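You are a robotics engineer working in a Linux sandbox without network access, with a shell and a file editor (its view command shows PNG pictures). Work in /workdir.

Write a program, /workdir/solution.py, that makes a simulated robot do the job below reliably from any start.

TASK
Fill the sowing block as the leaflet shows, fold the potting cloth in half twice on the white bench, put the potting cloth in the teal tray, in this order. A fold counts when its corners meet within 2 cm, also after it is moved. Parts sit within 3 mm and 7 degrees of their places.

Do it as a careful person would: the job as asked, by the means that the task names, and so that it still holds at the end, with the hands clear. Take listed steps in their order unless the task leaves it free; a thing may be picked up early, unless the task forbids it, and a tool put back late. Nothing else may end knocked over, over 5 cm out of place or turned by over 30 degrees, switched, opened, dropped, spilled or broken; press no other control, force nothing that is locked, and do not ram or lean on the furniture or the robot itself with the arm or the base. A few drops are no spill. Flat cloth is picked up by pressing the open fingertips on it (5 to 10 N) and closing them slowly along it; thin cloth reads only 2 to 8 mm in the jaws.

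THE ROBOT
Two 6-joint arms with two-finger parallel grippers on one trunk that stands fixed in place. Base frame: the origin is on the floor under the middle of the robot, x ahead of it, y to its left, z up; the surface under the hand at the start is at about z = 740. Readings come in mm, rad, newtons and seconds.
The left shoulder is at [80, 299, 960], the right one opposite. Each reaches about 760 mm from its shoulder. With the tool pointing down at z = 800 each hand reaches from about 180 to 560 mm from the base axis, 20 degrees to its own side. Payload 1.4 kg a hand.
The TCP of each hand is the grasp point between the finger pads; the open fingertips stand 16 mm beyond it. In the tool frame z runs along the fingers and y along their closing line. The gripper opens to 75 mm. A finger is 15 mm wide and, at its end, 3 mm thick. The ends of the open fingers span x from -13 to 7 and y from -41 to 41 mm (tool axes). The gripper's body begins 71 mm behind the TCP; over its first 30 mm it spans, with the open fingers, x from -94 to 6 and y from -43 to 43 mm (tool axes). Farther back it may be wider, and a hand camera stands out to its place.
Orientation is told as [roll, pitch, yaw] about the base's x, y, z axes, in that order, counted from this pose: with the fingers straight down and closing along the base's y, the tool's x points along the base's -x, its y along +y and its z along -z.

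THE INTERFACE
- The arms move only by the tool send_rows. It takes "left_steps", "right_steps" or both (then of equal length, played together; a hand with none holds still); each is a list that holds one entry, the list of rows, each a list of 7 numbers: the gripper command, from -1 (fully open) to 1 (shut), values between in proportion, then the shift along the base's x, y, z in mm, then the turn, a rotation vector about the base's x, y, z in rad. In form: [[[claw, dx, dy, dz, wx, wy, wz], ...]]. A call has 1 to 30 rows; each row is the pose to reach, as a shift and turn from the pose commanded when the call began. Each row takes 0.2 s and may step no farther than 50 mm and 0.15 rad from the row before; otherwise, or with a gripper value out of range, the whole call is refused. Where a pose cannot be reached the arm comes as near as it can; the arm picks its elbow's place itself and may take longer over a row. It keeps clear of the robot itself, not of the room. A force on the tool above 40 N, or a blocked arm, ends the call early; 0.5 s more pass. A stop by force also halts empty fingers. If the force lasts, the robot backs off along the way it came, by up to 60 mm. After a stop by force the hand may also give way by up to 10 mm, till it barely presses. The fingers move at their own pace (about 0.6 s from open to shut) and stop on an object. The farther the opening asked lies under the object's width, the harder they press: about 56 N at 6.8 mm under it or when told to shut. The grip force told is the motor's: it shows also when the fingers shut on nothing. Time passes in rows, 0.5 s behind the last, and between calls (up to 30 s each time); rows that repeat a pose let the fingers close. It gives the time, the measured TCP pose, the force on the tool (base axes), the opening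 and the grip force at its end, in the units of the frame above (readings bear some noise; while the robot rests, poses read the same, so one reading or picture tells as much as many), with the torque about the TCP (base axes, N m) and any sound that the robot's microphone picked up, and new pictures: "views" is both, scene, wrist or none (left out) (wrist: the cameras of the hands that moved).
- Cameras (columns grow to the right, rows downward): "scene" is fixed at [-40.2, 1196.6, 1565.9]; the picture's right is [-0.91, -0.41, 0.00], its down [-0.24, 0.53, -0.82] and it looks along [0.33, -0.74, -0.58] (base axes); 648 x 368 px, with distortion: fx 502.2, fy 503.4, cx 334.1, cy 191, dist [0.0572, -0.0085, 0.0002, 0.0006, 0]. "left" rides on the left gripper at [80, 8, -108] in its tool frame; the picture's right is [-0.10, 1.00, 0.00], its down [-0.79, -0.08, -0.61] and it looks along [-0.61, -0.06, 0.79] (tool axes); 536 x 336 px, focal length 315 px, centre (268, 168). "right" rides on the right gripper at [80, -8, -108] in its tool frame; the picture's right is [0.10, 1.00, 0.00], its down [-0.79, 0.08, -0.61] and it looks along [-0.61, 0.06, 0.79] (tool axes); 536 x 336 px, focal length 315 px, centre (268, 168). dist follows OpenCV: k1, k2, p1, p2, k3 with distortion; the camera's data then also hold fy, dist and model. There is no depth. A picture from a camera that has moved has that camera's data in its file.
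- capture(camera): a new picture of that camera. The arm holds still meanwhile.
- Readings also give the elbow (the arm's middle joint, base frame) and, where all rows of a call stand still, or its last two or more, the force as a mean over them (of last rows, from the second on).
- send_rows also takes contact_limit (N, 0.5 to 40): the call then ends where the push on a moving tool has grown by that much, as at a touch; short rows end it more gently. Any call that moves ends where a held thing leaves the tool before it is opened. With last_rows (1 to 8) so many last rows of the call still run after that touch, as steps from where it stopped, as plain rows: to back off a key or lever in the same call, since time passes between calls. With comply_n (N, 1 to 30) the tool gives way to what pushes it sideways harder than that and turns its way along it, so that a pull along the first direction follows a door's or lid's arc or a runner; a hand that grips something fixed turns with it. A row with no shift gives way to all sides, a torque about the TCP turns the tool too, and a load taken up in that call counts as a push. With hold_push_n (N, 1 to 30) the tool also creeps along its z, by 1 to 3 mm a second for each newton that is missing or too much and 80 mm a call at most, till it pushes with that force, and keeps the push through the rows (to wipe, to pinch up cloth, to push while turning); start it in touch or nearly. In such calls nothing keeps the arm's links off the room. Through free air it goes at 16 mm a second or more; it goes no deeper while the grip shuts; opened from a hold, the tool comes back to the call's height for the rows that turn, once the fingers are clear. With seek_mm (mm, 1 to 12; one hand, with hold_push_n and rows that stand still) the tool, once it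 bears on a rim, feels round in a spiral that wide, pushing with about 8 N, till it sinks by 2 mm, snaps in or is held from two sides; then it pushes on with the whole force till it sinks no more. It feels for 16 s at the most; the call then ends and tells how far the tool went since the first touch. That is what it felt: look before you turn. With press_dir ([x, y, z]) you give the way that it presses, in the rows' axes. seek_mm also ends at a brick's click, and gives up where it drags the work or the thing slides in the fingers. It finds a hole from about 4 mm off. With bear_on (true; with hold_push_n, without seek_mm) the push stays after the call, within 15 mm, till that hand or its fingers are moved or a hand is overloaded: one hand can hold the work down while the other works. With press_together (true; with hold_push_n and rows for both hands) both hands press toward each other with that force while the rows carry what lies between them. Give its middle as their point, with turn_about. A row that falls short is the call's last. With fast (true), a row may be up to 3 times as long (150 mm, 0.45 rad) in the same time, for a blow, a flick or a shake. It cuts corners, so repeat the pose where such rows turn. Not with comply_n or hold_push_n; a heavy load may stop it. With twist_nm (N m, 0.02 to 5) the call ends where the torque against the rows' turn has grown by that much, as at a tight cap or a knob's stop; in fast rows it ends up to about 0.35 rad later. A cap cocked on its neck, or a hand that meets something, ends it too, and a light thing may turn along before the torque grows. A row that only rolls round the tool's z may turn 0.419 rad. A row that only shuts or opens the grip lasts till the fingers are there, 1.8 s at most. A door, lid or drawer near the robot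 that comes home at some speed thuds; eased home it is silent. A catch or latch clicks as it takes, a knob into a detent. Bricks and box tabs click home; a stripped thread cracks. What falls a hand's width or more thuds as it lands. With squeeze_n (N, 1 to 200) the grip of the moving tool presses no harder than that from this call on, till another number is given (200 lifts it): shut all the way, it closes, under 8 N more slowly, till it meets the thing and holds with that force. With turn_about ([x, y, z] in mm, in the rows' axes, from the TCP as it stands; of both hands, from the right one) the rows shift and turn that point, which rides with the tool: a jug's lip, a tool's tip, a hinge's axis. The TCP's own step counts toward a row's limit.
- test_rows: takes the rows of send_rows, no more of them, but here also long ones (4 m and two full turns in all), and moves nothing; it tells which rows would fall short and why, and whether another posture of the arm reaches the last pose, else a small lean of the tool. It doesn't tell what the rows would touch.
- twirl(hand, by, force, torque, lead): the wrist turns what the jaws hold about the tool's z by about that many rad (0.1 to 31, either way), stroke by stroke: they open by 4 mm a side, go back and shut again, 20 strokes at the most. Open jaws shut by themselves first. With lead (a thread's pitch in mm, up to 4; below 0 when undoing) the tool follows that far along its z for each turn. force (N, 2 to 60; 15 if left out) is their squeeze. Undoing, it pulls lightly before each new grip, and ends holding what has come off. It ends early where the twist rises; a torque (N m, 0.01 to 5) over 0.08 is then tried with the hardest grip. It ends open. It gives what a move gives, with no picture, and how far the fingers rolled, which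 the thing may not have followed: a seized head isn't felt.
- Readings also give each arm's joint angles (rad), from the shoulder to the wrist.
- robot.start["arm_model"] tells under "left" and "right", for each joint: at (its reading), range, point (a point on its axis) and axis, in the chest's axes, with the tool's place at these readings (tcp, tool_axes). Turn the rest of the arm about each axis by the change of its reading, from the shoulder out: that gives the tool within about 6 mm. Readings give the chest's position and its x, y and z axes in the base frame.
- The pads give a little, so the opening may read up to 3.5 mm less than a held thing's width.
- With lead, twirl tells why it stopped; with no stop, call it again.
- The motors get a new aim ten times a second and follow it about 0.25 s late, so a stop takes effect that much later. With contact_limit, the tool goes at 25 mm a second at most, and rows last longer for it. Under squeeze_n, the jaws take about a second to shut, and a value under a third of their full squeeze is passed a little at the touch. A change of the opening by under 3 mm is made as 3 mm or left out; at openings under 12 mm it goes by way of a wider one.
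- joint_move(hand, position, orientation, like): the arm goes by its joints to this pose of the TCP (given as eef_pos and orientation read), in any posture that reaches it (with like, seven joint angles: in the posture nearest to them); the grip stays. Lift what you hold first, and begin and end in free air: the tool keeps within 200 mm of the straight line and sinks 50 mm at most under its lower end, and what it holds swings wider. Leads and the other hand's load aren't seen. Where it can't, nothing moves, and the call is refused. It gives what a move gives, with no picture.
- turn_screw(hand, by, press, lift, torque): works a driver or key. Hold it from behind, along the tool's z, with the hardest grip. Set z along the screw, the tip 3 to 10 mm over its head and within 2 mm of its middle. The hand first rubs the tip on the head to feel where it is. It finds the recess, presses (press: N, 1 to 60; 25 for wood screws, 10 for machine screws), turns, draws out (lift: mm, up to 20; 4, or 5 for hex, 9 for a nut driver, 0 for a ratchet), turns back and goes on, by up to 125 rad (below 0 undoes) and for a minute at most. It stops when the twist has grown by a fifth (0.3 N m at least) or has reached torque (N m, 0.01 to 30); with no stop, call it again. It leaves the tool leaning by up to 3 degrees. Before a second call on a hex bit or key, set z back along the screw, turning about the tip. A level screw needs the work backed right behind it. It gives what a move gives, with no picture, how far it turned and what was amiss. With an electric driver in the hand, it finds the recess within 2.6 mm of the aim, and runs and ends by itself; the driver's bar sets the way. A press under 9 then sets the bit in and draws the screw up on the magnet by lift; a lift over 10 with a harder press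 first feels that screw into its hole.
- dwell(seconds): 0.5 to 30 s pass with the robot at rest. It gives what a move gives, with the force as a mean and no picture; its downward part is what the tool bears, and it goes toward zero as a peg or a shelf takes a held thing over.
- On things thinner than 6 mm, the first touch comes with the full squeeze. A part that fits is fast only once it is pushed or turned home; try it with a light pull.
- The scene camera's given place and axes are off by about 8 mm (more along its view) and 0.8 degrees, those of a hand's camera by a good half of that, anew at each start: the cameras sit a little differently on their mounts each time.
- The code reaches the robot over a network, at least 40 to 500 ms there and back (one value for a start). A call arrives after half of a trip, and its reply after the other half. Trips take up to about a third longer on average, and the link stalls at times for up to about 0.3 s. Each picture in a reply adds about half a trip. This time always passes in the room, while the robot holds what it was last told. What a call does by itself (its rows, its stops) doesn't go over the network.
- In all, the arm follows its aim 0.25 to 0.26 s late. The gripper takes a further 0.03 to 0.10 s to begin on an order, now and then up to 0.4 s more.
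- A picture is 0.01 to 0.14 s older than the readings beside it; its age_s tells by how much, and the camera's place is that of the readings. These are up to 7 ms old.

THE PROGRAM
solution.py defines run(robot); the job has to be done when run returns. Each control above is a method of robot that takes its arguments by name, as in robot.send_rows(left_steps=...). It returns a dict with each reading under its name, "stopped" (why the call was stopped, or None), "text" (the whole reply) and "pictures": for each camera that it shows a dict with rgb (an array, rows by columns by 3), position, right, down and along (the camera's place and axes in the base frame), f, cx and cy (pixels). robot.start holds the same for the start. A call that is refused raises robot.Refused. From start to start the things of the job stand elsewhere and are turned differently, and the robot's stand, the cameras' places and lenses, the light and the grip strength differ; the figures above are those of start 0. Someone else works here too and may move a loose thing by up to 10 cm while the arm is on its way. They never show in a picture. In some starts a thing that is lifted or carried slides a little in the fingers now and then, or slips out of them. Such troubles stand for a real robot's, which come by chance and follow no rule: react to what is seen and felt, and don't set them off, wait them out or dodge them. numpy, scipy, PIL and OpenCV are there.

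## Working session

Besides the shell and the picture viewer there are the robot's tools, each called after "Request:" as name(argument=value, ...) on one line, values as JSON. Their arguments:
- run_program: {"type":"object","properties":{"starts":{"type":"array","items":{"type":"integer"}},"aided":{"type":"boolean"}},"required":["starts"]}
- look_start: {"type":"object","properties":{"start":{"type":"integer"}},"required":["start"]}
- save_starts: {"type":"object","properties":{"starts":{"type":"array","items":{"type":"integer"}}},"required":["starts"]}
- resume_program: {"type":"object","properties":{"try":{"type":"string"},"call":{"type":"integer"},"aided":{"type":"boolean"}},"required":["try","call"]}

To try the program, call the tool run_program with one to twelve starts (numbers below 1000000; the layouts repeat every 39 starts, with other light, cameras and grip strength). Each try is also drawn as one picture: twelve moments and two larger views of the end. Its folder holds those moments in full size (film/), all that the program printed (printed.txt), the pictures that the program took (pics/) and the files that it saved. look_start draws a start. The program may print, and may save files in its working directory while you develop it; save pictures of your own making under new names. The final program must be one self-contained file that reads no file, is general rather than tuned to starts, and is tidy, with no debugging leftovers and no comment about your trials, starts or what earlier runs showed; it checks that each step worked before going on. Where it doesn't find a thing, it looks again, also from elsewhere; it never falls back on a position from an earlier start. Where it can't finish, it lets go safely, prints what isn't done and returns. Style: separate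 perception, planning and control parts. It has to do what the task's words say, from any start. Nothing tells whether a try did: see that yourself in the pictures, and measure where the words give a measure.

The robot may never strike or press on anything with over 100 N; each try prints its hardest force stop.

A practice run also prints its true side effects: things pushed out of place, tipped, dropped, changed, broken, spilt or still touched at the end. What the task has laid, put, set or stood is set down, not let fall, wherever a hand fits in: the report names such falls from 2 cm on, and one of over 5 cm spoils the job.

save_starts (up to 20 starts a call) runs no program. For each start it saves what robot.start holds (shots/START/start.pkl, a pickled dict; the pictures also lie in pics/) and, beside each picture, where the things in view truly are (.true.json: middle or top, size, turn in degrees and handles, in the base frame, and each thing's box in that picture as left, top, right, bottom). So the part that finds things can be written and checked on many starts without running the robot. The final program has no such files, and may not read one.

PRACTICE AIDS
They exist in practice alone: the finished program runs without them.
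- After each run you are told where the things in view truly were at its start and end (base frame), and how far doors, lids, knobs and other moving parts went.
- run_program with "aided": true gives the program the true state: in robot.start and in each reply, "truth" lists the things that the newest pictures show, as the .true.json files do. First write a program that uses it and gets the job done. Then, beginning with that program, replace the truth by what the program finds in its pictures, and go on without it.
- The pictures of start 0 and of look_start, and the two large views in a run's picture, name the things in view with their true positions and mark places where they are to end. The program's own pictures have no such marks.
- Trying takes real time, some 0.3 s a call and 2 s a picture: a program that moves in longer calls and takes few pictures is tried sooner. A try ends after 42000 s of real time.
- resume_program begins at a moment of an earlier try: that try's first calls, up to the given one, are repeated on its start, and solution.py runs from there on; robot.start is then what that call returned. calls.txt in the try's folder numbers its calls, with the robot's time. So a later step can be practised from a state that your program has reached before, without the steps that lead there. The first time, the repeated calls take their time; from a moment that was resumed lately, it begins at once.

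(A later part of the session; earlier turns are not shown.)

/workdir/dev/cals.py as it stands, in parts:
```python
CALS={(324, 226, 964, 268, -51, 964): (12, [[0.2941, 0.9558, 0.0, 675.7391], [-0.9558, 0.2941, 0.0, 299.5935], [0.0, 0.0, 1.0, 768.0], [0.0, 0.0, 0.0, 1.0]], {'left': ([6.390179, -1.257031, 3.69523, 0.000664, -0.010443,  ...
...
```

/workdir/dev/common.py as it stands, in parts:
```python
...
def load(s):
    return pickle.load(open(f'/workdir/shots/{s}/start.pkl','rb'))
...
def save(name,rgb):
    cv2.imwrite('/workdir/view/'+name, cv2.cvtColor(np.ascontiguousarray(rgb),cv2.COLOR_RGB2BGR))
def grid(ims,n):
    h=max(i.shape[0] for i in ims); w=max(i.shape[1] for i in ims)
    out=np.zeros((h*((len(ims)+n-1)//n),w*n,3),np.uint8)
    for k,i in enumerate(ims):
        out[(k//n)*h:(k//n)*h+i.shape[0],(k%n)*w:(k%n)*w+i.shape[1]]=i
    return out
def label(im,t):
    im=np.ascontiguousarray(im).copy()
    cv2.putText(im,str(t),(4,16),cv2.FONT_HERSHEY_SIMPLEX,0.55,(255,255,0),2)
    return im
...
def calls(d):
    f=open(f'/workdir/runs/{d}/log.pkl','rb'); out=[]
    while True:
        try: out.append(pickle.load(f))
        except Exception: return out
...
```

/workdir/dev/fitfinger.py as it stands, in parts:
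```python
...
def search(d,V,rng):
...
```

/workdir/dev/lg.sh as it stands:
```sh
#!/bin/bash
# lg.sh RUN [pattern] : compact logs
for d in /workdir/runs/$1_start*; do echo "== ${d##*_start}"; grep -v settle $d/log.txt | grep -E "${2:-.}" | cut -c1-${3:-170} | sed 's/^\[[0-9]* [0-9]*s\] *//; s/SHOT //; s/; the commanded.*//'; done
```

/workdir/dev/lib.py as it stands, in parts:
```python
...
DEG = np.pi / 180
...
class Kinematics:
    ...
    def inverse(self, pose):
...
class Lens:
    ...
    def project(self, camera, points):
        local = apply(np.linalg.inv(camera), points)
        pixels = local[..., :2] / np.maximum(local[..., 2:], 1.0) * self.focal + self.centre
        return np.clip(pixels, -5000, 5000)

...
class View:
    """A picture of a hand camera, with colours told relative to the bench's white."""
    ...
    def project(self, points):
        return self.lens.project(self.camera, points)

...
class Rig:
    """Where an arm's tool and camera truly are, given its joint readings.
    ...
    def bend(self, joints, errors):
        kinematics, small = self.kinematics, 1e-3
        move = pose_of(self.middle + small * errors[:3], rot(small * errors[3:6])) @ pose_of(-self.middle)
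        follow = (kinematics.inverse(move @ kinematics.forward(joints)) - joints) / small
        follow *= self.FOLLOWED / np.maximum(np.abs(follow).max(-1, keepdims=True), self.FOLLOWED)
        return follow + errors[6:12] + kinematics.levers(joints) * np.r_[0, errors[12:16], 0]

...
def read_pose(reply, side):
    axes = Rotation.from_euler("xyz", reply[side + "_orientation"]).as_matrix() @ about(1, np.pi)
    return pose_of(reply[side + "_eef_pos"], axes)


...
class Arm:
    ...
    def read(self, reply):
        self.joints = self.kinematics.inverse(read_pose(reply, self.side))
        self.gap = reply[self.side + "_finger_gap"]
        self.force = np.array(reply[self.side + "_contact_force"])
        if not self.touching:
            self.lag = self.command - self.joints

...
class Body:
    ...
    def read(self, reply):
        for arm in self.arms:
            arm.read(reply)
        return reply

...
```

Request:
run_program(starts=[6,16,13,11,12], aided=true)

```text
start 6: the program ran to its end; ended at 255 s after 168 calls; force stops 0; side effects: none; picture: runs/032_start6/film.png
truly, at the start (base frame, mm): sowing block middle [507.0, 291.0, 754.0], turned 82.0 degrees; red seed tube middle [374.0, 280.0, 769.0], turned -150.0 degrees; yellow seed tube middle [202.0, 419.0, 769.0], turned -90.0 degrees; blue seed tube middle [238.0, 252.0, 769.0], turned 122.0 degrees; green seed tube middle [447.0, 540.0, 769.0], turned 35.0 degrees; purple seed tube middle [292.0, 488.0, 769.0], turned -60.0 degrees; soil tamper middle [458.0, 467.0, 775.0], turned 24.0 degrees; dust blower middle [205.0, 484.0, 782.0], turned 3.0 degrees; leaf brush middle [390.0, 346.0, 781.0], turned -120.0 degrees; dropper bottle middle [319.0, 289.0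, 780.0], turned 119.0 degrees; seedling dibber middle [331.0, 183.0, 784.0], turned -120.0 degrees; potting cloth middle [368.0, -44.0, 741.0], its own corners [[191.0, 123.0, 742.0], [193.0, -200.0, 741.0], [536.0, -204.0, 741.0], [534.0, 119.0, 741.0]], 100% lying open; white bench top [498.0, 0.0, 740.0], turned -90.0 degrees; teal tray top [467.0, -382.0, 744.0], turned -116.0 degrees
truly, at the end (base frame, mm): sowing block middle [507.0, 291.0, 754.0], turned 82.0 degrees; red seed tube middle [374.0, 280.0, 769.0], turned -150.0 degrees; yellow seed tube middle [202.0, 419.0, 769.0], turned -90.0 degrees; blue seed tube middle [238.0, 252.0, 769.0], turned 122.0 degrees; green seed tube middle [447.0, 540.0, 769.0], turned 35.0 degrees; purple seed tube middle [292.0, 488.0, 769.0], turned -60.0 degrees; soil tamper middle [458.0, 467.0, 775.0], turned 24.0 degrees; dust blower middle [205.0, 484.0, 782.0], turned 3.0 degrees; leaf brush middle [390.0, 346.0, 781.0], turned -120.0 degrees; dropper bottle middle [319.0, 289.0, 780.0], turned 119.0 degrees; seedling dibber middle [331.0, 183.0, 784.0], turned -120.0 degrees; potting cloth middle [417.0, -392.0, 753.0], its own corners [[444.0, -279.0, 745.0], [440.0, -278.0, 746.0], [420.0, -288.0, 751.0], [413.0, -289.0, 746.0]], 26% lying open; teal tray top [467.0, -382.0, 744.0], turned -116.0 degrees; teal tray middle [467.0, -382.0, 752.0], turned -116.0 degrees

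start 16: the program ran to its end; ended at 181 s after 119 calls; force stops 0; side effects: none; picture: runs/032_start16/film.png
truly, at the start (base frame, mm): sowing block middle [499.0, 247.0, 754.0], turned -96.0 degrees; red seed tube middle [197.0, 170.0, 769.0], turned -68.0 degrees; yellow seed tube middle [308.0, 392.0, 769.0], turned 50.0 degrees; blue seed tube middle [356.0, 390.0, 769.0], turned -172.0 degrees; green seed tube middle [210.0, 452.0, 769.0], turned -107.0 degrees; purple seed tube middle [184.0, 294.0, 769.0], turned -54.0 degrees; soil tamper middle [307.0, 143.0, 775.0], turned 129.0 degrees; dust blower middle [359.0, 301.0, 782.0], turned -43.0 degrees; leaf brush middle [221.0, 356.0, 781.0], turned 102.0 degrees; dropper bottle middle [277.0, 293.0, 780.0], turned -9.0 degrees; seedling dibber middle [312.0, 219.0, 784.0], turned -116.0 degrees; potting cloth middle [379.0, -95.0, 741.0], its own corners [[187.0, 54.0, 742.0], [221.0, -268.0, 741.0], [562.0, -238.0, 741.0], [528.0, 84.0, 741.0]], 100% lying open; white bench top [498.0, -50.0, 740.0], turned -90.0 degrees; teal tray top [497.0, -458.0, 744.0], turned -101.0 degrees
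truly, at the end (base frame, mm): sowing block middle [499.0, 247.0, 754.0], turned -96.0 degrees; red seed tube middle [197.0, 170.0, 769.0], turned -68.0 degrees; yellow seed tube middle [308.0, 392.0, 769.0], turned 50.0 degrees; blue seed tube middle [356.0, 390.0, 769.0], turned -172.0 degrees; green seed tube middle [210.0, 452.0, 769.0], turned -107.0 degrees; purple seed tube middle [184.0, 294.0, 769.0], turned -54.0 degrees; soil tamper middle [307.0, 143.0, 775.0], turned 129.0 degrees; dust blower middle [359.0, 301.0, 782.0], turned -43.0 degrees; leaf brush middle [221.0, 356.0, 781.0], turned 102.0 degrees; dropper bottle middle [277.0, 293.0, 780.0], turned -9.0 degrees; seedling dibber middle [312.0, 219.0, 784.0], turned -116.0 degrees; potting cloth middle [381.0, -105.0, 747.0], its own corners [[499.0, -98.0, 741.0], [494.0, -70.0, 741.0], [466.0, -14.0, 741.0], [438.0, -30.0, 741.0]], 31% lying open; white bench top [498.0, -50.0, 740.0], turned -90.0 degrees; teal tray top [497.0, -458.0, 744.0], turned -101.0 degrees; teal tray middle [497.0, -458.0, 752.0], turned -101.0 degrees

start 13: the program ran to its end; ended at 218 s after 118 calls; force stops 0; side effects: none; picture: runs/032_start13/film.png
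truly, at the start (base frame, mm): sowing block middle [623.0, 280.0, 754.0], turned -88.0 degrees; red seed tube middle [672.0, 474.0, 769.0], turned 107.0 degrees; yellow seed tube middle [474.0, 239.0, 769.0], turned 177.0 degrees; blue seed tube middle [526.0, 207.0, 769.0], turned 41.0 degrees; green seed tube middle [496.0, 316.0, 769.0], turned -158.0 degrees; purple seed tube middle [453.0, 480.0, 769.0], turned 36.0 degrees; soil tamper middle [341.0, 192.0, 775.0], turned -159.0 degrees; dust blower middle [434.0, 379.0, 782.0], turned -24.0 degrees; leaf brush middle [400.0, 163.0, 781.0], turned -118.0 degrees; dropper bottle middle [465.0, 160.0, 780.0], turned 138.0 degrees; seedling dibber middle [386.0, 468.0, 784.0], turned -163.0 degrees; potting cloth middle [562.0, -51.0, 741.0], its own corners [[371.0, 99.0, 742.0], [403.0, -223.0, 741.0], [744.0, -195.0, 741.0], [712.0, 127.0, 741.0]], 100% lying open; white bench top [648.0, 0.0, 740.0], turned -90.0 degrees; teal tray top [611.0, -352.0, 744.0], turned -95.0 degrees
truly, at the end (base frame, mm): sowing block middle [623.0, 280.0, 754.0], turned -88.0 degrees; red seed tube middle [672.0, 474.0, 769.0], turned 107.0 degrees; yellow seed tube middle [474.0, 239.0, 769.0], turned 177.0 degrees; blue seed tube middle [526.0, 207.0, 769.0], turned 41.0 degrees; green seed tube middle [496.0, 316.0, 769.0], turned -158.0 degrees; purple seed tube middle [453.0, 480.0, 769.0], turned 36.0 degrees; soil tamper middle [341.0, 192.0, 775.0], turned -159.0 degrees; dust blower middle [434.0, 379.0, 782.0], turned -24.0 degrees; leaf brush middle [400.0, 163.0, 781.0], turned -118.0 degrees; dropper bottle middle [465.0, 160.0, 780.0], turned 138.0 degrees; seedling dibber middle [386.0, 468.0, 784.0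], turned -163.0 degrees; potting cloth middle [402.0, -18.0, 746.0], its own corners [[509.0, 45.0, 741.0], [476.0, 57.0, 741.0], [460.0, 87.0, 741.0], [382.0, -16.0, 741.0]], 30% lying open; white bench top [648.0, 0.0, 740.0], turned -90.0 degrees; teal tray top [611.0, -352.0, 744.0], turned -95.0 degrees; teal tray middle [611.0, -352.0, 752.0], turned -95.0 degrees

start 11: the program ran to its end; ended at 65 s after 37 calls; force stops 0; side effects: potting cloth is still touched; picture: runs/032_start11/film.png
truly, at the start (base frame, mm): sowing block middle [598.0, 337.0, 754.0], turned -72.0 degrees; red seed tube middle [437.0, 446.0, 769.0], turned 99.0 degrees; yellow seed tube middle [401.0, 359.0, 769.0], turned -3.0 degrees; blue seed tube middle [552.0, 142.0, 769.0], turned 13.0 degrees; green seed tube middle [464.0, 218.0, 769.0], turned -7.0 degrees; purple seed tube middle [344.0, 147.0, 769.0], turned 26.0 degrees; soil tamper middle [332.0, 318.0, 775.0], turned -93.0 degrees; dust blower middle [287.0, 375.0, 782.0], turned 103.0 degrees; leaf brush middle [390.0, 304.0, 781.0], turned -36.0 degrees; dropper bottle middle [473.0, 120.0, 780.0], turned 164.0 degrees; seedling dibber middle [300.0, 211.0, 784.0], turned 17.0 degrees; potting cloth middle [457.0, -96.0, 741.0], its own corners [[272.0, 62.0, 742.0], [291.0, -261.0, 741.0], [634.0, -247.0, 741.0], [614.0, 76.0, 741.0]], 100% lying open; white bench top [598.0, -50.0, 740.0], turned -90.0 degrees; teal tray top [582.0, -432.0, 744.0], turned -78.0 degrees
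truly, at the end (base frame, mm): sowing block middle [598.0, 337.0, 754.0], turned -72.0 degrees; red seed tube middle [437.0, 446.0, 769.0], turned 99.0 degrees; yellow seed tube middle [401.0, 359.0, 769.0], turned -3.0 degrees; blue seed tube middle [552.0, 142.0, 769.0], turned 13.0 degrees; green seed tube middle [464.0, 218.0, 769.0], turned -7.0 degrees; purple seed tube middle [344.0, 147.0, 769.0], turned 26.0 degrees; soil tamper middle [332.0, 318.0, 775.0], turned -93.0 degrees; dust blower middle [287.0, 375.0, 782.0], turned 103.0 degrees; leaf brush middle [390.0, 304.0, 781.0], turned -36.0 degrees; dropper bottle middle [473.0, 120.0, 780.0], turned 164.0 degrees; seedling dibber middle [300.0, 211.0, 784.0], turned 17.0 degrees; potting cloth middle [435.0, -82.0, 742.0], its own corners [[286.0, 94.0, 742.0], [261.0, -229.0, 741.0], [593.0, -243.0, 741.0], [581.0, 81.0, 741.0]], 96% lying open; white bench top [598.0, -50.0, 740.0], turned -90.0 degrees; teal tray middle [582.0, -432.0, 752.0], turned -78.0 degrees

start 12: the program ran to its end; ended at 176 s after 122 calls; force stops 0; side effects: none; picture: runs/032_start12/film.png
truly, at the start (base frame, mm): sowing block middle [676.0, 299.0, 754.0], turned -73.0 degrees; red seed tube middle [481.0, 439.0, 769.0], turned 110.0 degrees; yellow seed tube middle [379.0, 232.0, 769.0], turned 161.0 degrees; blue seed tube middle [474.0, 162.0, 769.0], turned 109.0 degrees; green seed tube middle [332.0, 110.0, 769.0], turned 102.0 degrees; purple seed tube middle [336.0, 291.0, 769.0], turned 71.0 degrees; soil tamper middle [529.0, 166.0, 775.0], turned 84.0 degrees; dust blower middle [478.0, 251.0, 782.0], turned -126.0 degrees; leaf brush middle [537.0, 346.0, 781.0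], turned -121.0 degrees; dropper bottle middle [431.0, 111.0, 780.0], turned -172.0 degrees; seedling dibber middle [367.0, 346.0, 784.0], turned 129.0 degrees; potting cloth middle [532.0, -103.0, 741.0], its own corners [[341.0, 47.0, 742.0], [373.0, -275.0, 741.0], [714.0, -247.0, 741.0], [682.0, 75.0, 741.0]], 100% lying open; white bench top [648.0, -50.0, 740.0], turned -90.0 degrees; teal tray top [624.0, -404.0, 744.0], turned -89.0 degrees
truly, at the end (base frame, mm): sowing block middle [676.0, 299.0, 754.0], turned -73.0 degrees; red seed tube middle [481.0, 439.0, 769.0], turned 110.0 degrees; yellow seed tube middle [379.0, 232.0, 769.0], turned 161.0 degrees; blue seed tube middle [474.0, 162.0, 769.0], turned 109.0 degrees; green seed tube middle [332.0, 110.0, 769.0], turned 102.0 degrees; purple seed tube middle [336.0, 291.0, 769.0], turned 71.0 degrees; soil tamper middle [529.0, 166.0, 775.0], turned 84.0 degrees; dust blower middle [478.0, 251.0, 782.0], turned -126.0 degrees; leaf brush middle [537.0, 346.0, 781.0], turned -121.0 degrees; dropper bottle middle [431.0, 111.0, 780.0], turned -172.0 degrees; seedling dibber middle [367.0, 346.0, 784.0], turned 129.0 degrees; potting cloth middle [407.0, -100.0, 745.0], its own corners [[517.0, -75.0, 741.0], [513.0, -54.0, 749.0], [487.0, -5.0, 741.0], [465.0, -20.0, 741.0]], 31% lying open; white bench top [648.0, -50.0, 740.0], turned -90.0 degrees; teal tray top [624.0, -404.0, 744.0], turned -89.0 degrees; teal tray middle [624.0, -404.0, 752.0], turned -89.0 degrees
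```

```bash
cd /workdir/dev; ./lg.sh 032 'RESULT|legs|FAILED|Failure|STOP|tilts|lean|again|pinch f|V . .*:|fold2| d ' 130 | uniq
```

```text
== 11
V l -3.5:0.4 -1.8:-0.0 -0.0:-0.0 1.1:0.4 3.1:1.2 0.1:-0.1 eps -1.1
V r -3.4:2.0 -1.7:1.7 0.4:1.9 1.9:1.6 4.3:2.0 0.3:2.1 eps 0.5
pinch f [[[-1,0,-1],[-1,0,2]],[[-0,0,-1],[7,0,0]]] lv -1.1 0.8 gap 2.3 0.0
FAILED k and not all(a.gap>.7 for a in P): s.shot('missed',*P); raise Failure('missed')
<run_path>.Failure: missed
== 12
lean right 12 0.2
lean left 20 0.1
V l -3.3:0.2 -2.1:0.1 -0.3:-0.4 1.5:0.0 3.1:0.7 -0.2:-0.8 eps -0.6
V r -3.2:2.4 -1.6:1.6 0.3:0.9 2.2:1.7 4.1:2.6 0.3:1.0 eps 0.3
pinch f [[[1,1,-1],[-1,-1,1]],[[2,0,-1],[2,-0,1]]] lv -0.8 0.6 gap 2.3 2.1
legs [-149, -151, 152, 150]
RESULT1 [ 1.  7. -1.  6.]
RESULT spin [7. 6.] 69
lean right 8 0.2
RESULT spin [7. 5.] 85
lean left 32 0.1
STOP stopped in row 7 (left hand): the held thing left the tool
again at [20.7, 21.4]
pinch f [[[0,3,-1],[2,0,1]],[[1,0,-2],[2,2,0]]] lv -1.3 0.2 gap 9.9 7.7
legs [-151, 142, 143, -137]
RESULT2 held 76.0
fold2 120 517,-75,1 513,-54,9 487,-5,1 465,-20,1 top 27 g 25.0 25.2
RESULT2 76.0
== 13
lean right 20 0.3
V l -3.4:-0.9 -2.1:-1.2 -0.2:-1.6 1.3:-0.9 3.4:-0.1 -0.2:-1.9 eps -0.8
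V r -3.8:1.6 -1.9:0.5 -0.4:-0.1 1.7:0.6 3.7:1.4 -0.0:0.2 eps 0.2
pinch f [[[-1,-0,-2],[0,-0,0]],[[0,0,-2],[0,-1,0]]] lv -0.9 0.4 gap 2.3 2.2
legs [-149, -151, 151, 150]
RESULT1 [ 4.  6. -1.  6.]
RESULT spin [7. 7.] 72
lean right 12 0.2
RESULT spin [7. 6.] 83
STOP stopped in row 5 (right hand): the held thing left the tool
again at [24.0, 22.9]
STOP stopped in row 2 (left hand): the held thing left the tool
again at [9.1, 6.8]
pinch f [[[-4,5,-3],[-1,-4,-3]],[[0,-0,-4],[-0,-6,-4]]] lv -1.9 0.3 gap 3.2 0.9
legs [-158, 119, 122, -143]
RESULT2 held 140.0
fold2 116 509,45,1 476,57,1 460,87,1 382,-16,1 top 34 g 25.1 24.9
RESULT2 141.0
== 16
V l -3.1:2.0 -1.5:1.5 0.1:1.4 1.5:2.0 3.7:2.9 -0.1:1.2 eps -0.8
V r -3.5:1.0 -2.1:-0.0 0.1:-0.5 2.0:0.3 3.7:0.7 0.1:-0.2 eps 0.4
pinch f [[[1,1,1],[-2,1,-1]],[[2,1,1],[-1,0,-1]]] lv -0.6 0.3 gap 2.4 2.2
legs [-148, -152, 150, 151]
RESULT1 [ 3.  6. -0.  6.]
RESULT spin [7. 7.] 70
RESULT spin [8. 6.] 86
STOP stopped in row 6 (left hand): the held thing left the tool
again at [11.1, 15.1]
pinch f [[[1,3,1],[-4,-1,-1]],[[3,1,-0],[-4,-1,-2]]] lv -0.7 1.1 gap 11.1 5.7
legs [-145, 145, 147, -131]
RESULT2 held 92.0
fold2 117 499,-98,1 494,-70,1 466,-14,1 438,-30,1 top 36 g 24.8 25.1
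RESULT2 91.0
== 6
V l -3.1:1.3 -1.5:1.0 -0.1:1.0 1.9:1.9 3.7:2.6 0.3:0.9 eps -1.2
V r -3.6:1.8 -1.7:0.8 0.3:0.2 2.0:0.6 3.6:1.4 0.4:0.3 eps 0.4
pinch f [[[1,-1,1],[-1,-2,0]],[[-0,-1,1],[0,-2,0]]] lv -0.9 0.3 gap 2.2 2.1
legs [-150, -151, 150, 149]
RESULT1 [ 4.  6. -0.  3.]
RESULT spin [7. 4.] 78
RESULT spin [7. 5.] 88
pinch f [[[-2,3,-0],[0,-3,-1]],[[1,-0,-0],[-12,-1,-1]]] lv -1.5 1.7 gap 8.0 3.4
legs [-143, 144, 133, -128]
RESULT2 held 33.0
fold2 114 466,1,1 464,17,1 450,30,1 436,9,1 top 32 g 25.1 25.1
RESULT2 33.0
RESULT spun packet 32.0
d -101 -116
lean right 20 0.3
RESULT gripped 30.0 3.6
RESULT in 33.0
RESULT3 33.0 corner at -72.0 112.5
```

```bash
cd /workdir/dev
./lg.sh 032 'pinched2|hang2|laid2' 110; python3 - <<'E'
from common import *
import re
ims=[]
for st in (6,12,16,13):
    run=f'032_start{st}'; L=calls(run); log=open(f'/workdir/runs/{run}/log.txt').read()
    for tag,offs in (('pinched2',(1,2)),('hang2',(1,)),('laid2',(1,2))):
        n=int(re.search(r'SHOT '+tag+r' (\d+)',log).group(1))
        for o in offs:
            c,p=list(L[n+o][2]['pictures'].items())[0]; ims.append(label(cv2.resize(p['rgb'][::-1,::-1][60:],None,fx=.7,fy=.7,interpolation=cv2.INTER_AREA),f'{st} {tag} {c[0]}'))
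save('a.png',grid(ims,5))
E
```

```text
== 11
== 12
pinched2 103 320,-13,1 612,-31,1 614,-29,3 334,-11,3 top 36 g 9.5 3.2
hang2 110 524,-78,1 558,-68,1 541,-12,34 531,-22,48 top 197 g 9.6 3.2
laid2 114 516,-76,1 513,-55,8 487,-6,1 464,-21,1 top 34 g 8.8 3.2
== 13
pinched2 99 318,54,1 597,51,1 600,56,3 333,52,3 top 37 g 3.1 0.9
hang2 106 526,56,20 548,59,54 535,83,76 522,52,43 top 213 g 3.1 0.9
laid2 110 507,46,1 473,57,1 454,86,1 382,-17,1 top 36 g 3.1 0.9
== 16
pinched2 100 233,5,1 522,-19,1 524,-19,3 247,4,3 top 32 g 10.8 3.0
hang2 107 509,-81,1 530,-69,5 530,-21,32 514,-31,47 top 202 g 10.8 3.0
laid2 111 498,-99,1 493,-70,1 464,-14,1 438,-29,1 top 33 g 10.8 3.0
== 6
pinched2 97 237,10,1 523,-3,1 513,5,3 252,6,3 top 37 g 3.1 3.1
hang2 104 515,1,27 520,16,31 530,24,46 512,7,52 top 205 g 2.9 3.1
laid2 108 466,1,1 463,17,1 451,30,1 436,9,1 top 36 g 2.9 3.1
```

View /workdir/view/a.png

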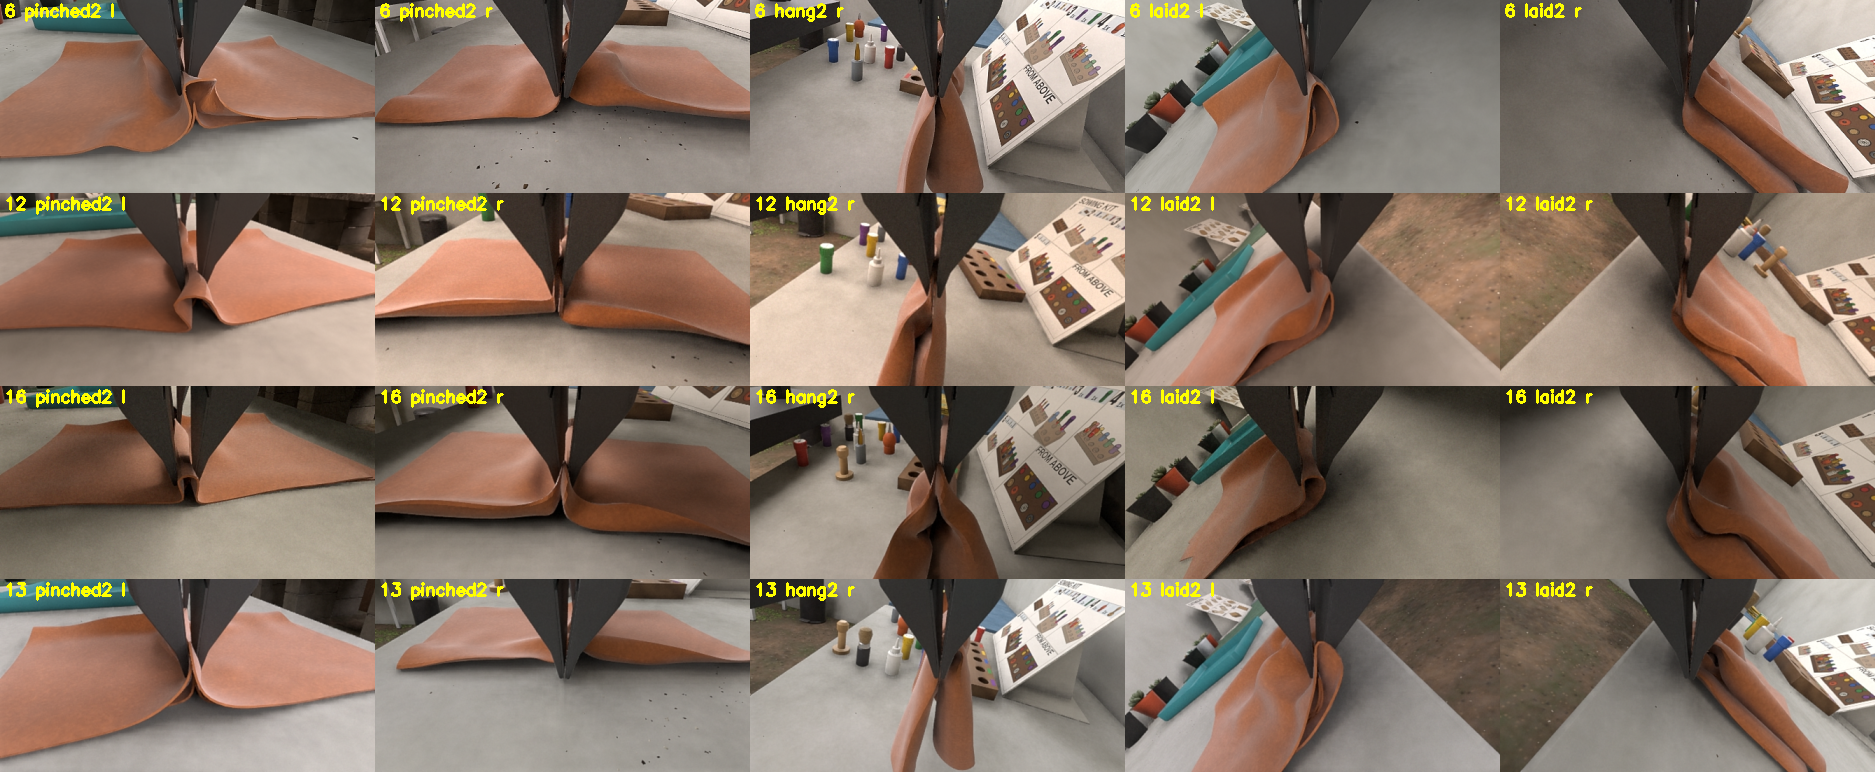

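```bash
cd /workdir/dev; cat > tags.py <<'E'
"""tags.py cols scale crop RUN_startN... tag:offset... : pictures after SHOT tags"""
from common import *; import re,sys
cols,scale,crop=int(sys.argv[1]),float(sys.argv[2]),sys.argv[3]; runs=[a for a in sys.argv[4:] if '_start' in a]; tags=[a.split(':') for a in sys.argv[4:] if '_start' not in a]; ims=[]
for run in runs:
    L=calls(run); log=open(f'/workdir/runs/{run}/log.txt').read()
    for tag,o in tags:
        for m in re.finditer(r'SHOT '+tag+r' (\d+)',log):
            c,p=list(L[int(m.group(1))+int(o)][2]['pictures'].items())[0]; im=p['rgb'] if c=='scene' else p['rgb'][::-1,::-1]
            im={'c':im[110:320,160:380],'w':im[60:],'a':im}[crop]; ims.append(label(cv2.resize(im,None,fx=scale,fy=scale,interpolation=cv2.INTER_AREA if scale<1 else cv2.INTER_CUBIC),f'{run[:3]}/{run[9:]} {tag} {c[0]}'))
save('a.png',grid(ims,cols))
E
python3 tags.py 4 1.7 c 030_start16 032_start6 029_start12 032_start12 pinched2:1 laid2:1
```

```text
(no output)
```

View /workdir/view/a.png

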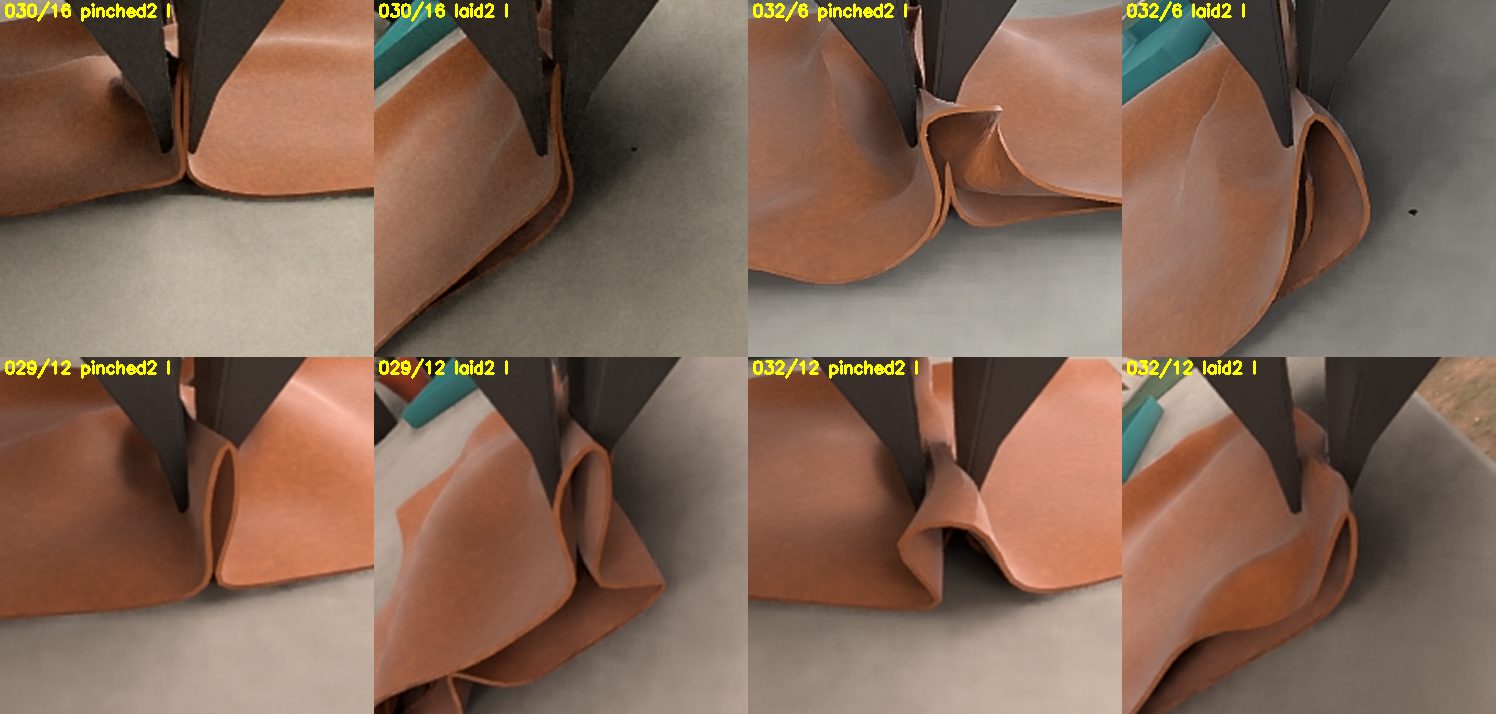

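```bash
cd /workdir/dev; cat > t34.py <<'E'
from lib import *; from common import *; import re
exec(open('cals.py').read().split('def begin')[0])
for v in CALS.values(): print(v[0],{s:(np.array(e[:3]).round().tolist(),(np.array(e[3:16])/DEG).round(1).tolist()) for s,(e,m) in v[2].items() if s=='right'})
ims=[]
for run,tag,o in (('032_start11','spun',1),('032_start11','missed',2),('032_start12','pinched1',2),('032_start11','missed',1)):
    L=calls(run); n=int(re.search('SHOT '+tag+r' (\d+)',open(f'../runs/{run}/log.txt').read()).group(1)); cal=pickle.load(open(f'../runs/{run}/cal.pkl','rb'))
    side,p=list(L[n+o][2]['pictures'].items())[0]; rig=Rig(L[0][2],side); rig.errors,rig.mount=cal['rigs'][side]; r=L[n-1][2]
    q=rig.kinematics.inverse(read_pose(r,side)); v=View(p,rig,q,r[side+'_finger_gap']); C=np.array([t for t in L[n][2]['truth'] if 'cloth' in t['name']][0]['own_corners'])
    im=p['rgb'].copy(); pts=np.concatenate([np.linspace(a,b,40) for a,b in zip(C,np.roll(C,-1,0))])
    for u in v.project(pts): cv2.circle(im,tuple(int(a) for a in u),1,(0,255,255),-1)
    ims.append(label(im[::-1,::-1],run[9:]+tag+side)); print(run,tag,(q/DEG).round(),(rig.bend(q,rig.errors)/DEG).round(1))
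save('a.png',grid(ims,2))
E
python3 t34.py; ls -d ../runs/*_start11
```

```text
12 {'right': ([-10.0, -3.0, 4.0], [-0.2, -0.7, 0.1, -0.1, -0.1, -0.0, -2.7, -0.8, 0.6, 0.2, 0.3, 0.8, 0.6])}
30 {'right': ([9.0, -3.0, 3.0], [-0.3, -1.2, 0.0, -0.3, 0.0, -0.1, 1.9, -0.9, 0.8, 0.5, 0.1, 0.9, 0.6])}
16 {'right': ([24.0, -9.0, 2.0], [-0.1, -1.1, -0.5, 0.9, 0.1, 0.1, 5.0, 0.4, 5.4, 0.4, 0.3, 1.0, 0.3])}
2 {'right': ([12.0, -4.0, 2.0], [-0.3, -1.0, 0.3, -0.1, 0.1, 0.1, 2.3, -0.5, 3.0, 0.2, 0.3, 0.8, 0.6])}
23 {'right': ([6.0, -1.0, 2.0], [-0.1, -0.9, -0.1, -0.2, 0.0, 0.1, 0.8, -1.4, -3.8, 0.2, 0.3, 0.7, 0.6])}
36 {'right': ([3.0, -4.0, 2.0], [-0.2, -0.4, 0.1, -0.3, -0.0, 0.0, 0.7, -0.5, 5.4, 0.3, 0.1, 0.7, 0.4])}
4 {'right': ([-8.0, -1.0, 3.0], [-0.2, -0.6, 0.1, 0.0, -0.0, -0.1, -2.0, 0.6, 2.8, 0.2, 0.1, 0.7, 0.8])}
7 {'right': ([4.0, 1.0, 2.0], [-0.2, -0.9, 0.1, 0.2, 0.0, 0.1, 0.5, 1.0, -1.3, 0.2, 0.3, 0.7, 0.6])}
10 {'right': ([19.0, -4.0, 1.0], [-0.4, -0.9, 0.1, -0.2, 0.1, 0.1, 4.1, -0.6, 4.8, 0.2, 0.3, 0.8, 0.3])}
11 {'right': ([0.0, 0.0, 2.0], [0.0, -0.5, 0.0, 0.0, 0.0, 0.0, 0.0, 0.0, 0.0, 0.2, 0.2, 0.8, 0.4])}
13 {'right': ([7.0, 3.0, 3.0], [-0.1, -0.7, 0.2, 0.5, 0.0, -0.0, 1.6, 1.7, -2.6, 0.3, 0.1, 0.9, 0.6])}
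14 {'right': ([9.0, -1.0, 2.0], [-0.1, -1.2, 0.0, -0.1, 0.1, 0.1, 1.9, 0.2, 2.6, 0.2, 0.3, 0.8, 0.4])}
6 {'right': ([-6.0, 3.0, 3.0], [-0.0, -0.5, 0.2, 0.4, -0.1, 0.1, -1.8, 2.4, -0.7, 0.2, 0.3, 0.8, 0.6])}
032_start11 spun [31. 41. 62. 77. -2. 15.] [ 0.1 -0.2  0.7 -0.3  0.3  0.1]
032_start11 missed [ 13.  40.  86.  52. -12. -79.] [ 0.  -0.2  0.5 -0.3  0.1  0. ]
032_start12 pinched1 [ 11.  50.  68.  63. -11. -79.] [-0.1 -2.7  4.7 -4.9 -0.4  0.5]
032_start11 missed [-35.  50.  69.  53.   9.  54.] [ 1.1  1.4 -2.5  3.8  0.8 -0.8]
../runs/022_start11
../runs/024_start11
../runs/025_start11
../runs/026_start11
../runs/028_start11
../runs/030_start11
../runs/031_start11
../runs/032_start11
```

View /workdir/view/a.png

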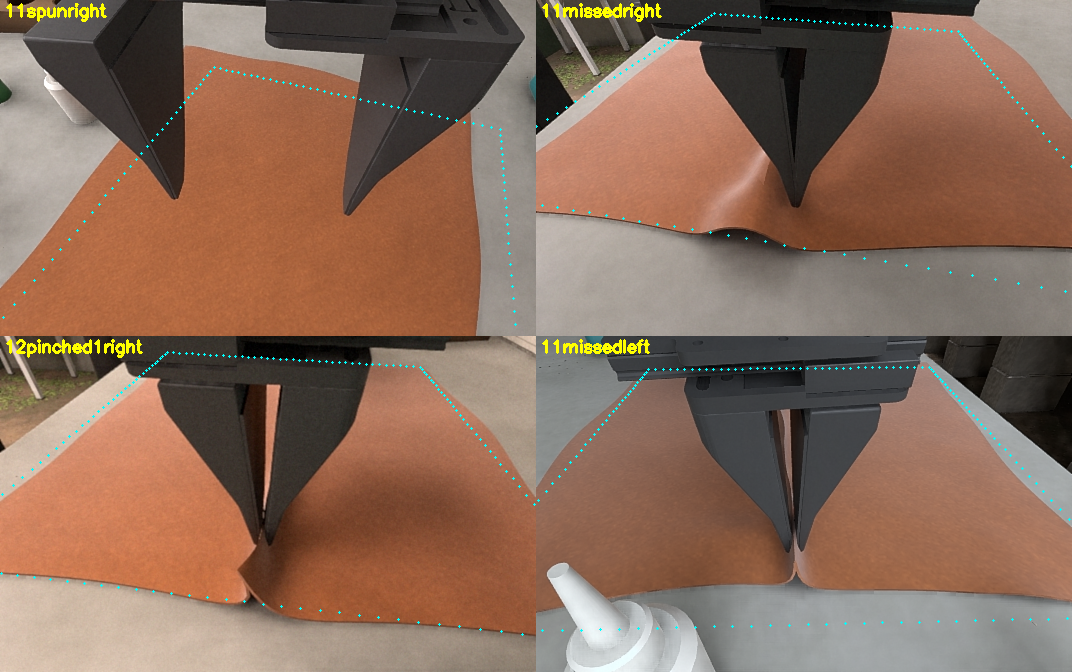

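```bash
cd /workdir && wc -l src/*.py dev/*.py | tail -70; ls dev; ls runs | tail -30
```

```text
    26 dev/_kin_part.py
    12 dev/cals.py
   112 dev/clothlib.py
    38 dev/common.py
   122 dev/cx.py
    24 dev/devhead.py
    21 dev/e1.py
    24 dev/e2.py
    18 dev/e3.py
     4 dev/e4.py
    18 dev/e5.py
    11 dev/e6.py
    15 dev/e7.py
    30 dev/errmodel.py
    25 dev/explib.py
    44 dev/explib2.py
    88 dev/fitblock.py
    64 dev/fitfinger.py
    36 dev/fitprof.py
    31 dev/kin.py
  1566 dev/lib.py
    24 dev/mkcal.py
    39 dev/off.py
    12 dev/pic.py
     8 dev/shots.py
    14 dev/show.py
    16 dev/t1.py
    10 dev/t10.py
    17 dev/t11.py
    11 dev/t12.py
    17 dev/t13.py
    28 dev/t14.py
    32 dev/t15.py
    11 dev/t16.py
    14 dev/t17.py
     8 dev/t18.py
    15 dev/t19.py
     7 dev/t2.py
    13 dev/t20.py
    18 dev/t21.py
    43 dev/t22.py
    32 dev/t23.py
    23 dev/t24.py
    16 dev/t25.py
    20 dev/t26.py
    16 dev/t27.py
    26 dev/t28.py
    16 dev/t29.py
    16 dev/t3.py
    15 dev/t30.py
     5 dev/t31.py
    11 dev/t32.py
    20 dev/t33.py
    12 dev/t34.py
    16 dev/t4.py
    10 dev/t5.py
     9 dev/t6.py
    13 dev/t7.py
    12 dev/t8.py
    14 dev/t9.py
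    10 dev/tags.py
    10 dev/tt.py
     8 dev/x1.py
    15 dev/x2.py
    12 dev/x3.py
     7 dev/x4.py
     5 dev/x5.py
    15 dev/x6.py
    13 dev/x7.py
  4625 total
_kin_part.py
build.sh
calib.pkl
cals.py
clothlib.py
common.py
cx.py
devhead.py
e1.py
e2.py
e3.py
e4.py
e5.py
e6.py
e7.py
errmodel.py
explib.py
explib2.py
finger.pkl
fitblock.py
fitfinger.py
fitprof.py
kin.py
lg.sh
lib.py
log.txt
mkcal.py
off.py
pic.py
shots.py
show.py
sights.pkl
t1.py
t10.py
t11.py
t12.py
t13.py
t14.py
t15.py
t16.py
t17.py
t18.py
t19.py
t2.py
t20.py
t21.py
t22.py
t23.py
t24.py
t25.py
t26.py
t27.py
t28.py
t29.py
t3.py
t30.py
t31.py
t32.py
t33.py
t34.py
t4.py
t5.py
t6.py
t7.py
t8.py
t9.py
tags.py
tr.sh
tt.py
x1.py
x2.py
x3.py
x4.py
x5.py
x6.py
x7.py
026_start16
026_start30
026_start6
027_start10
027_start12
027_start13
028_start11
028_start12
028_start16
028_start6
029_start12
029_start13
029_start16
029_start30
029_start6
030_start11
030_start12
030_start13
030_start16
030_start30
030_start6
031_start11
031_start13
031_start16
031_start6
032_start11
032_start12
032_start13
032_start16
032_start6
```

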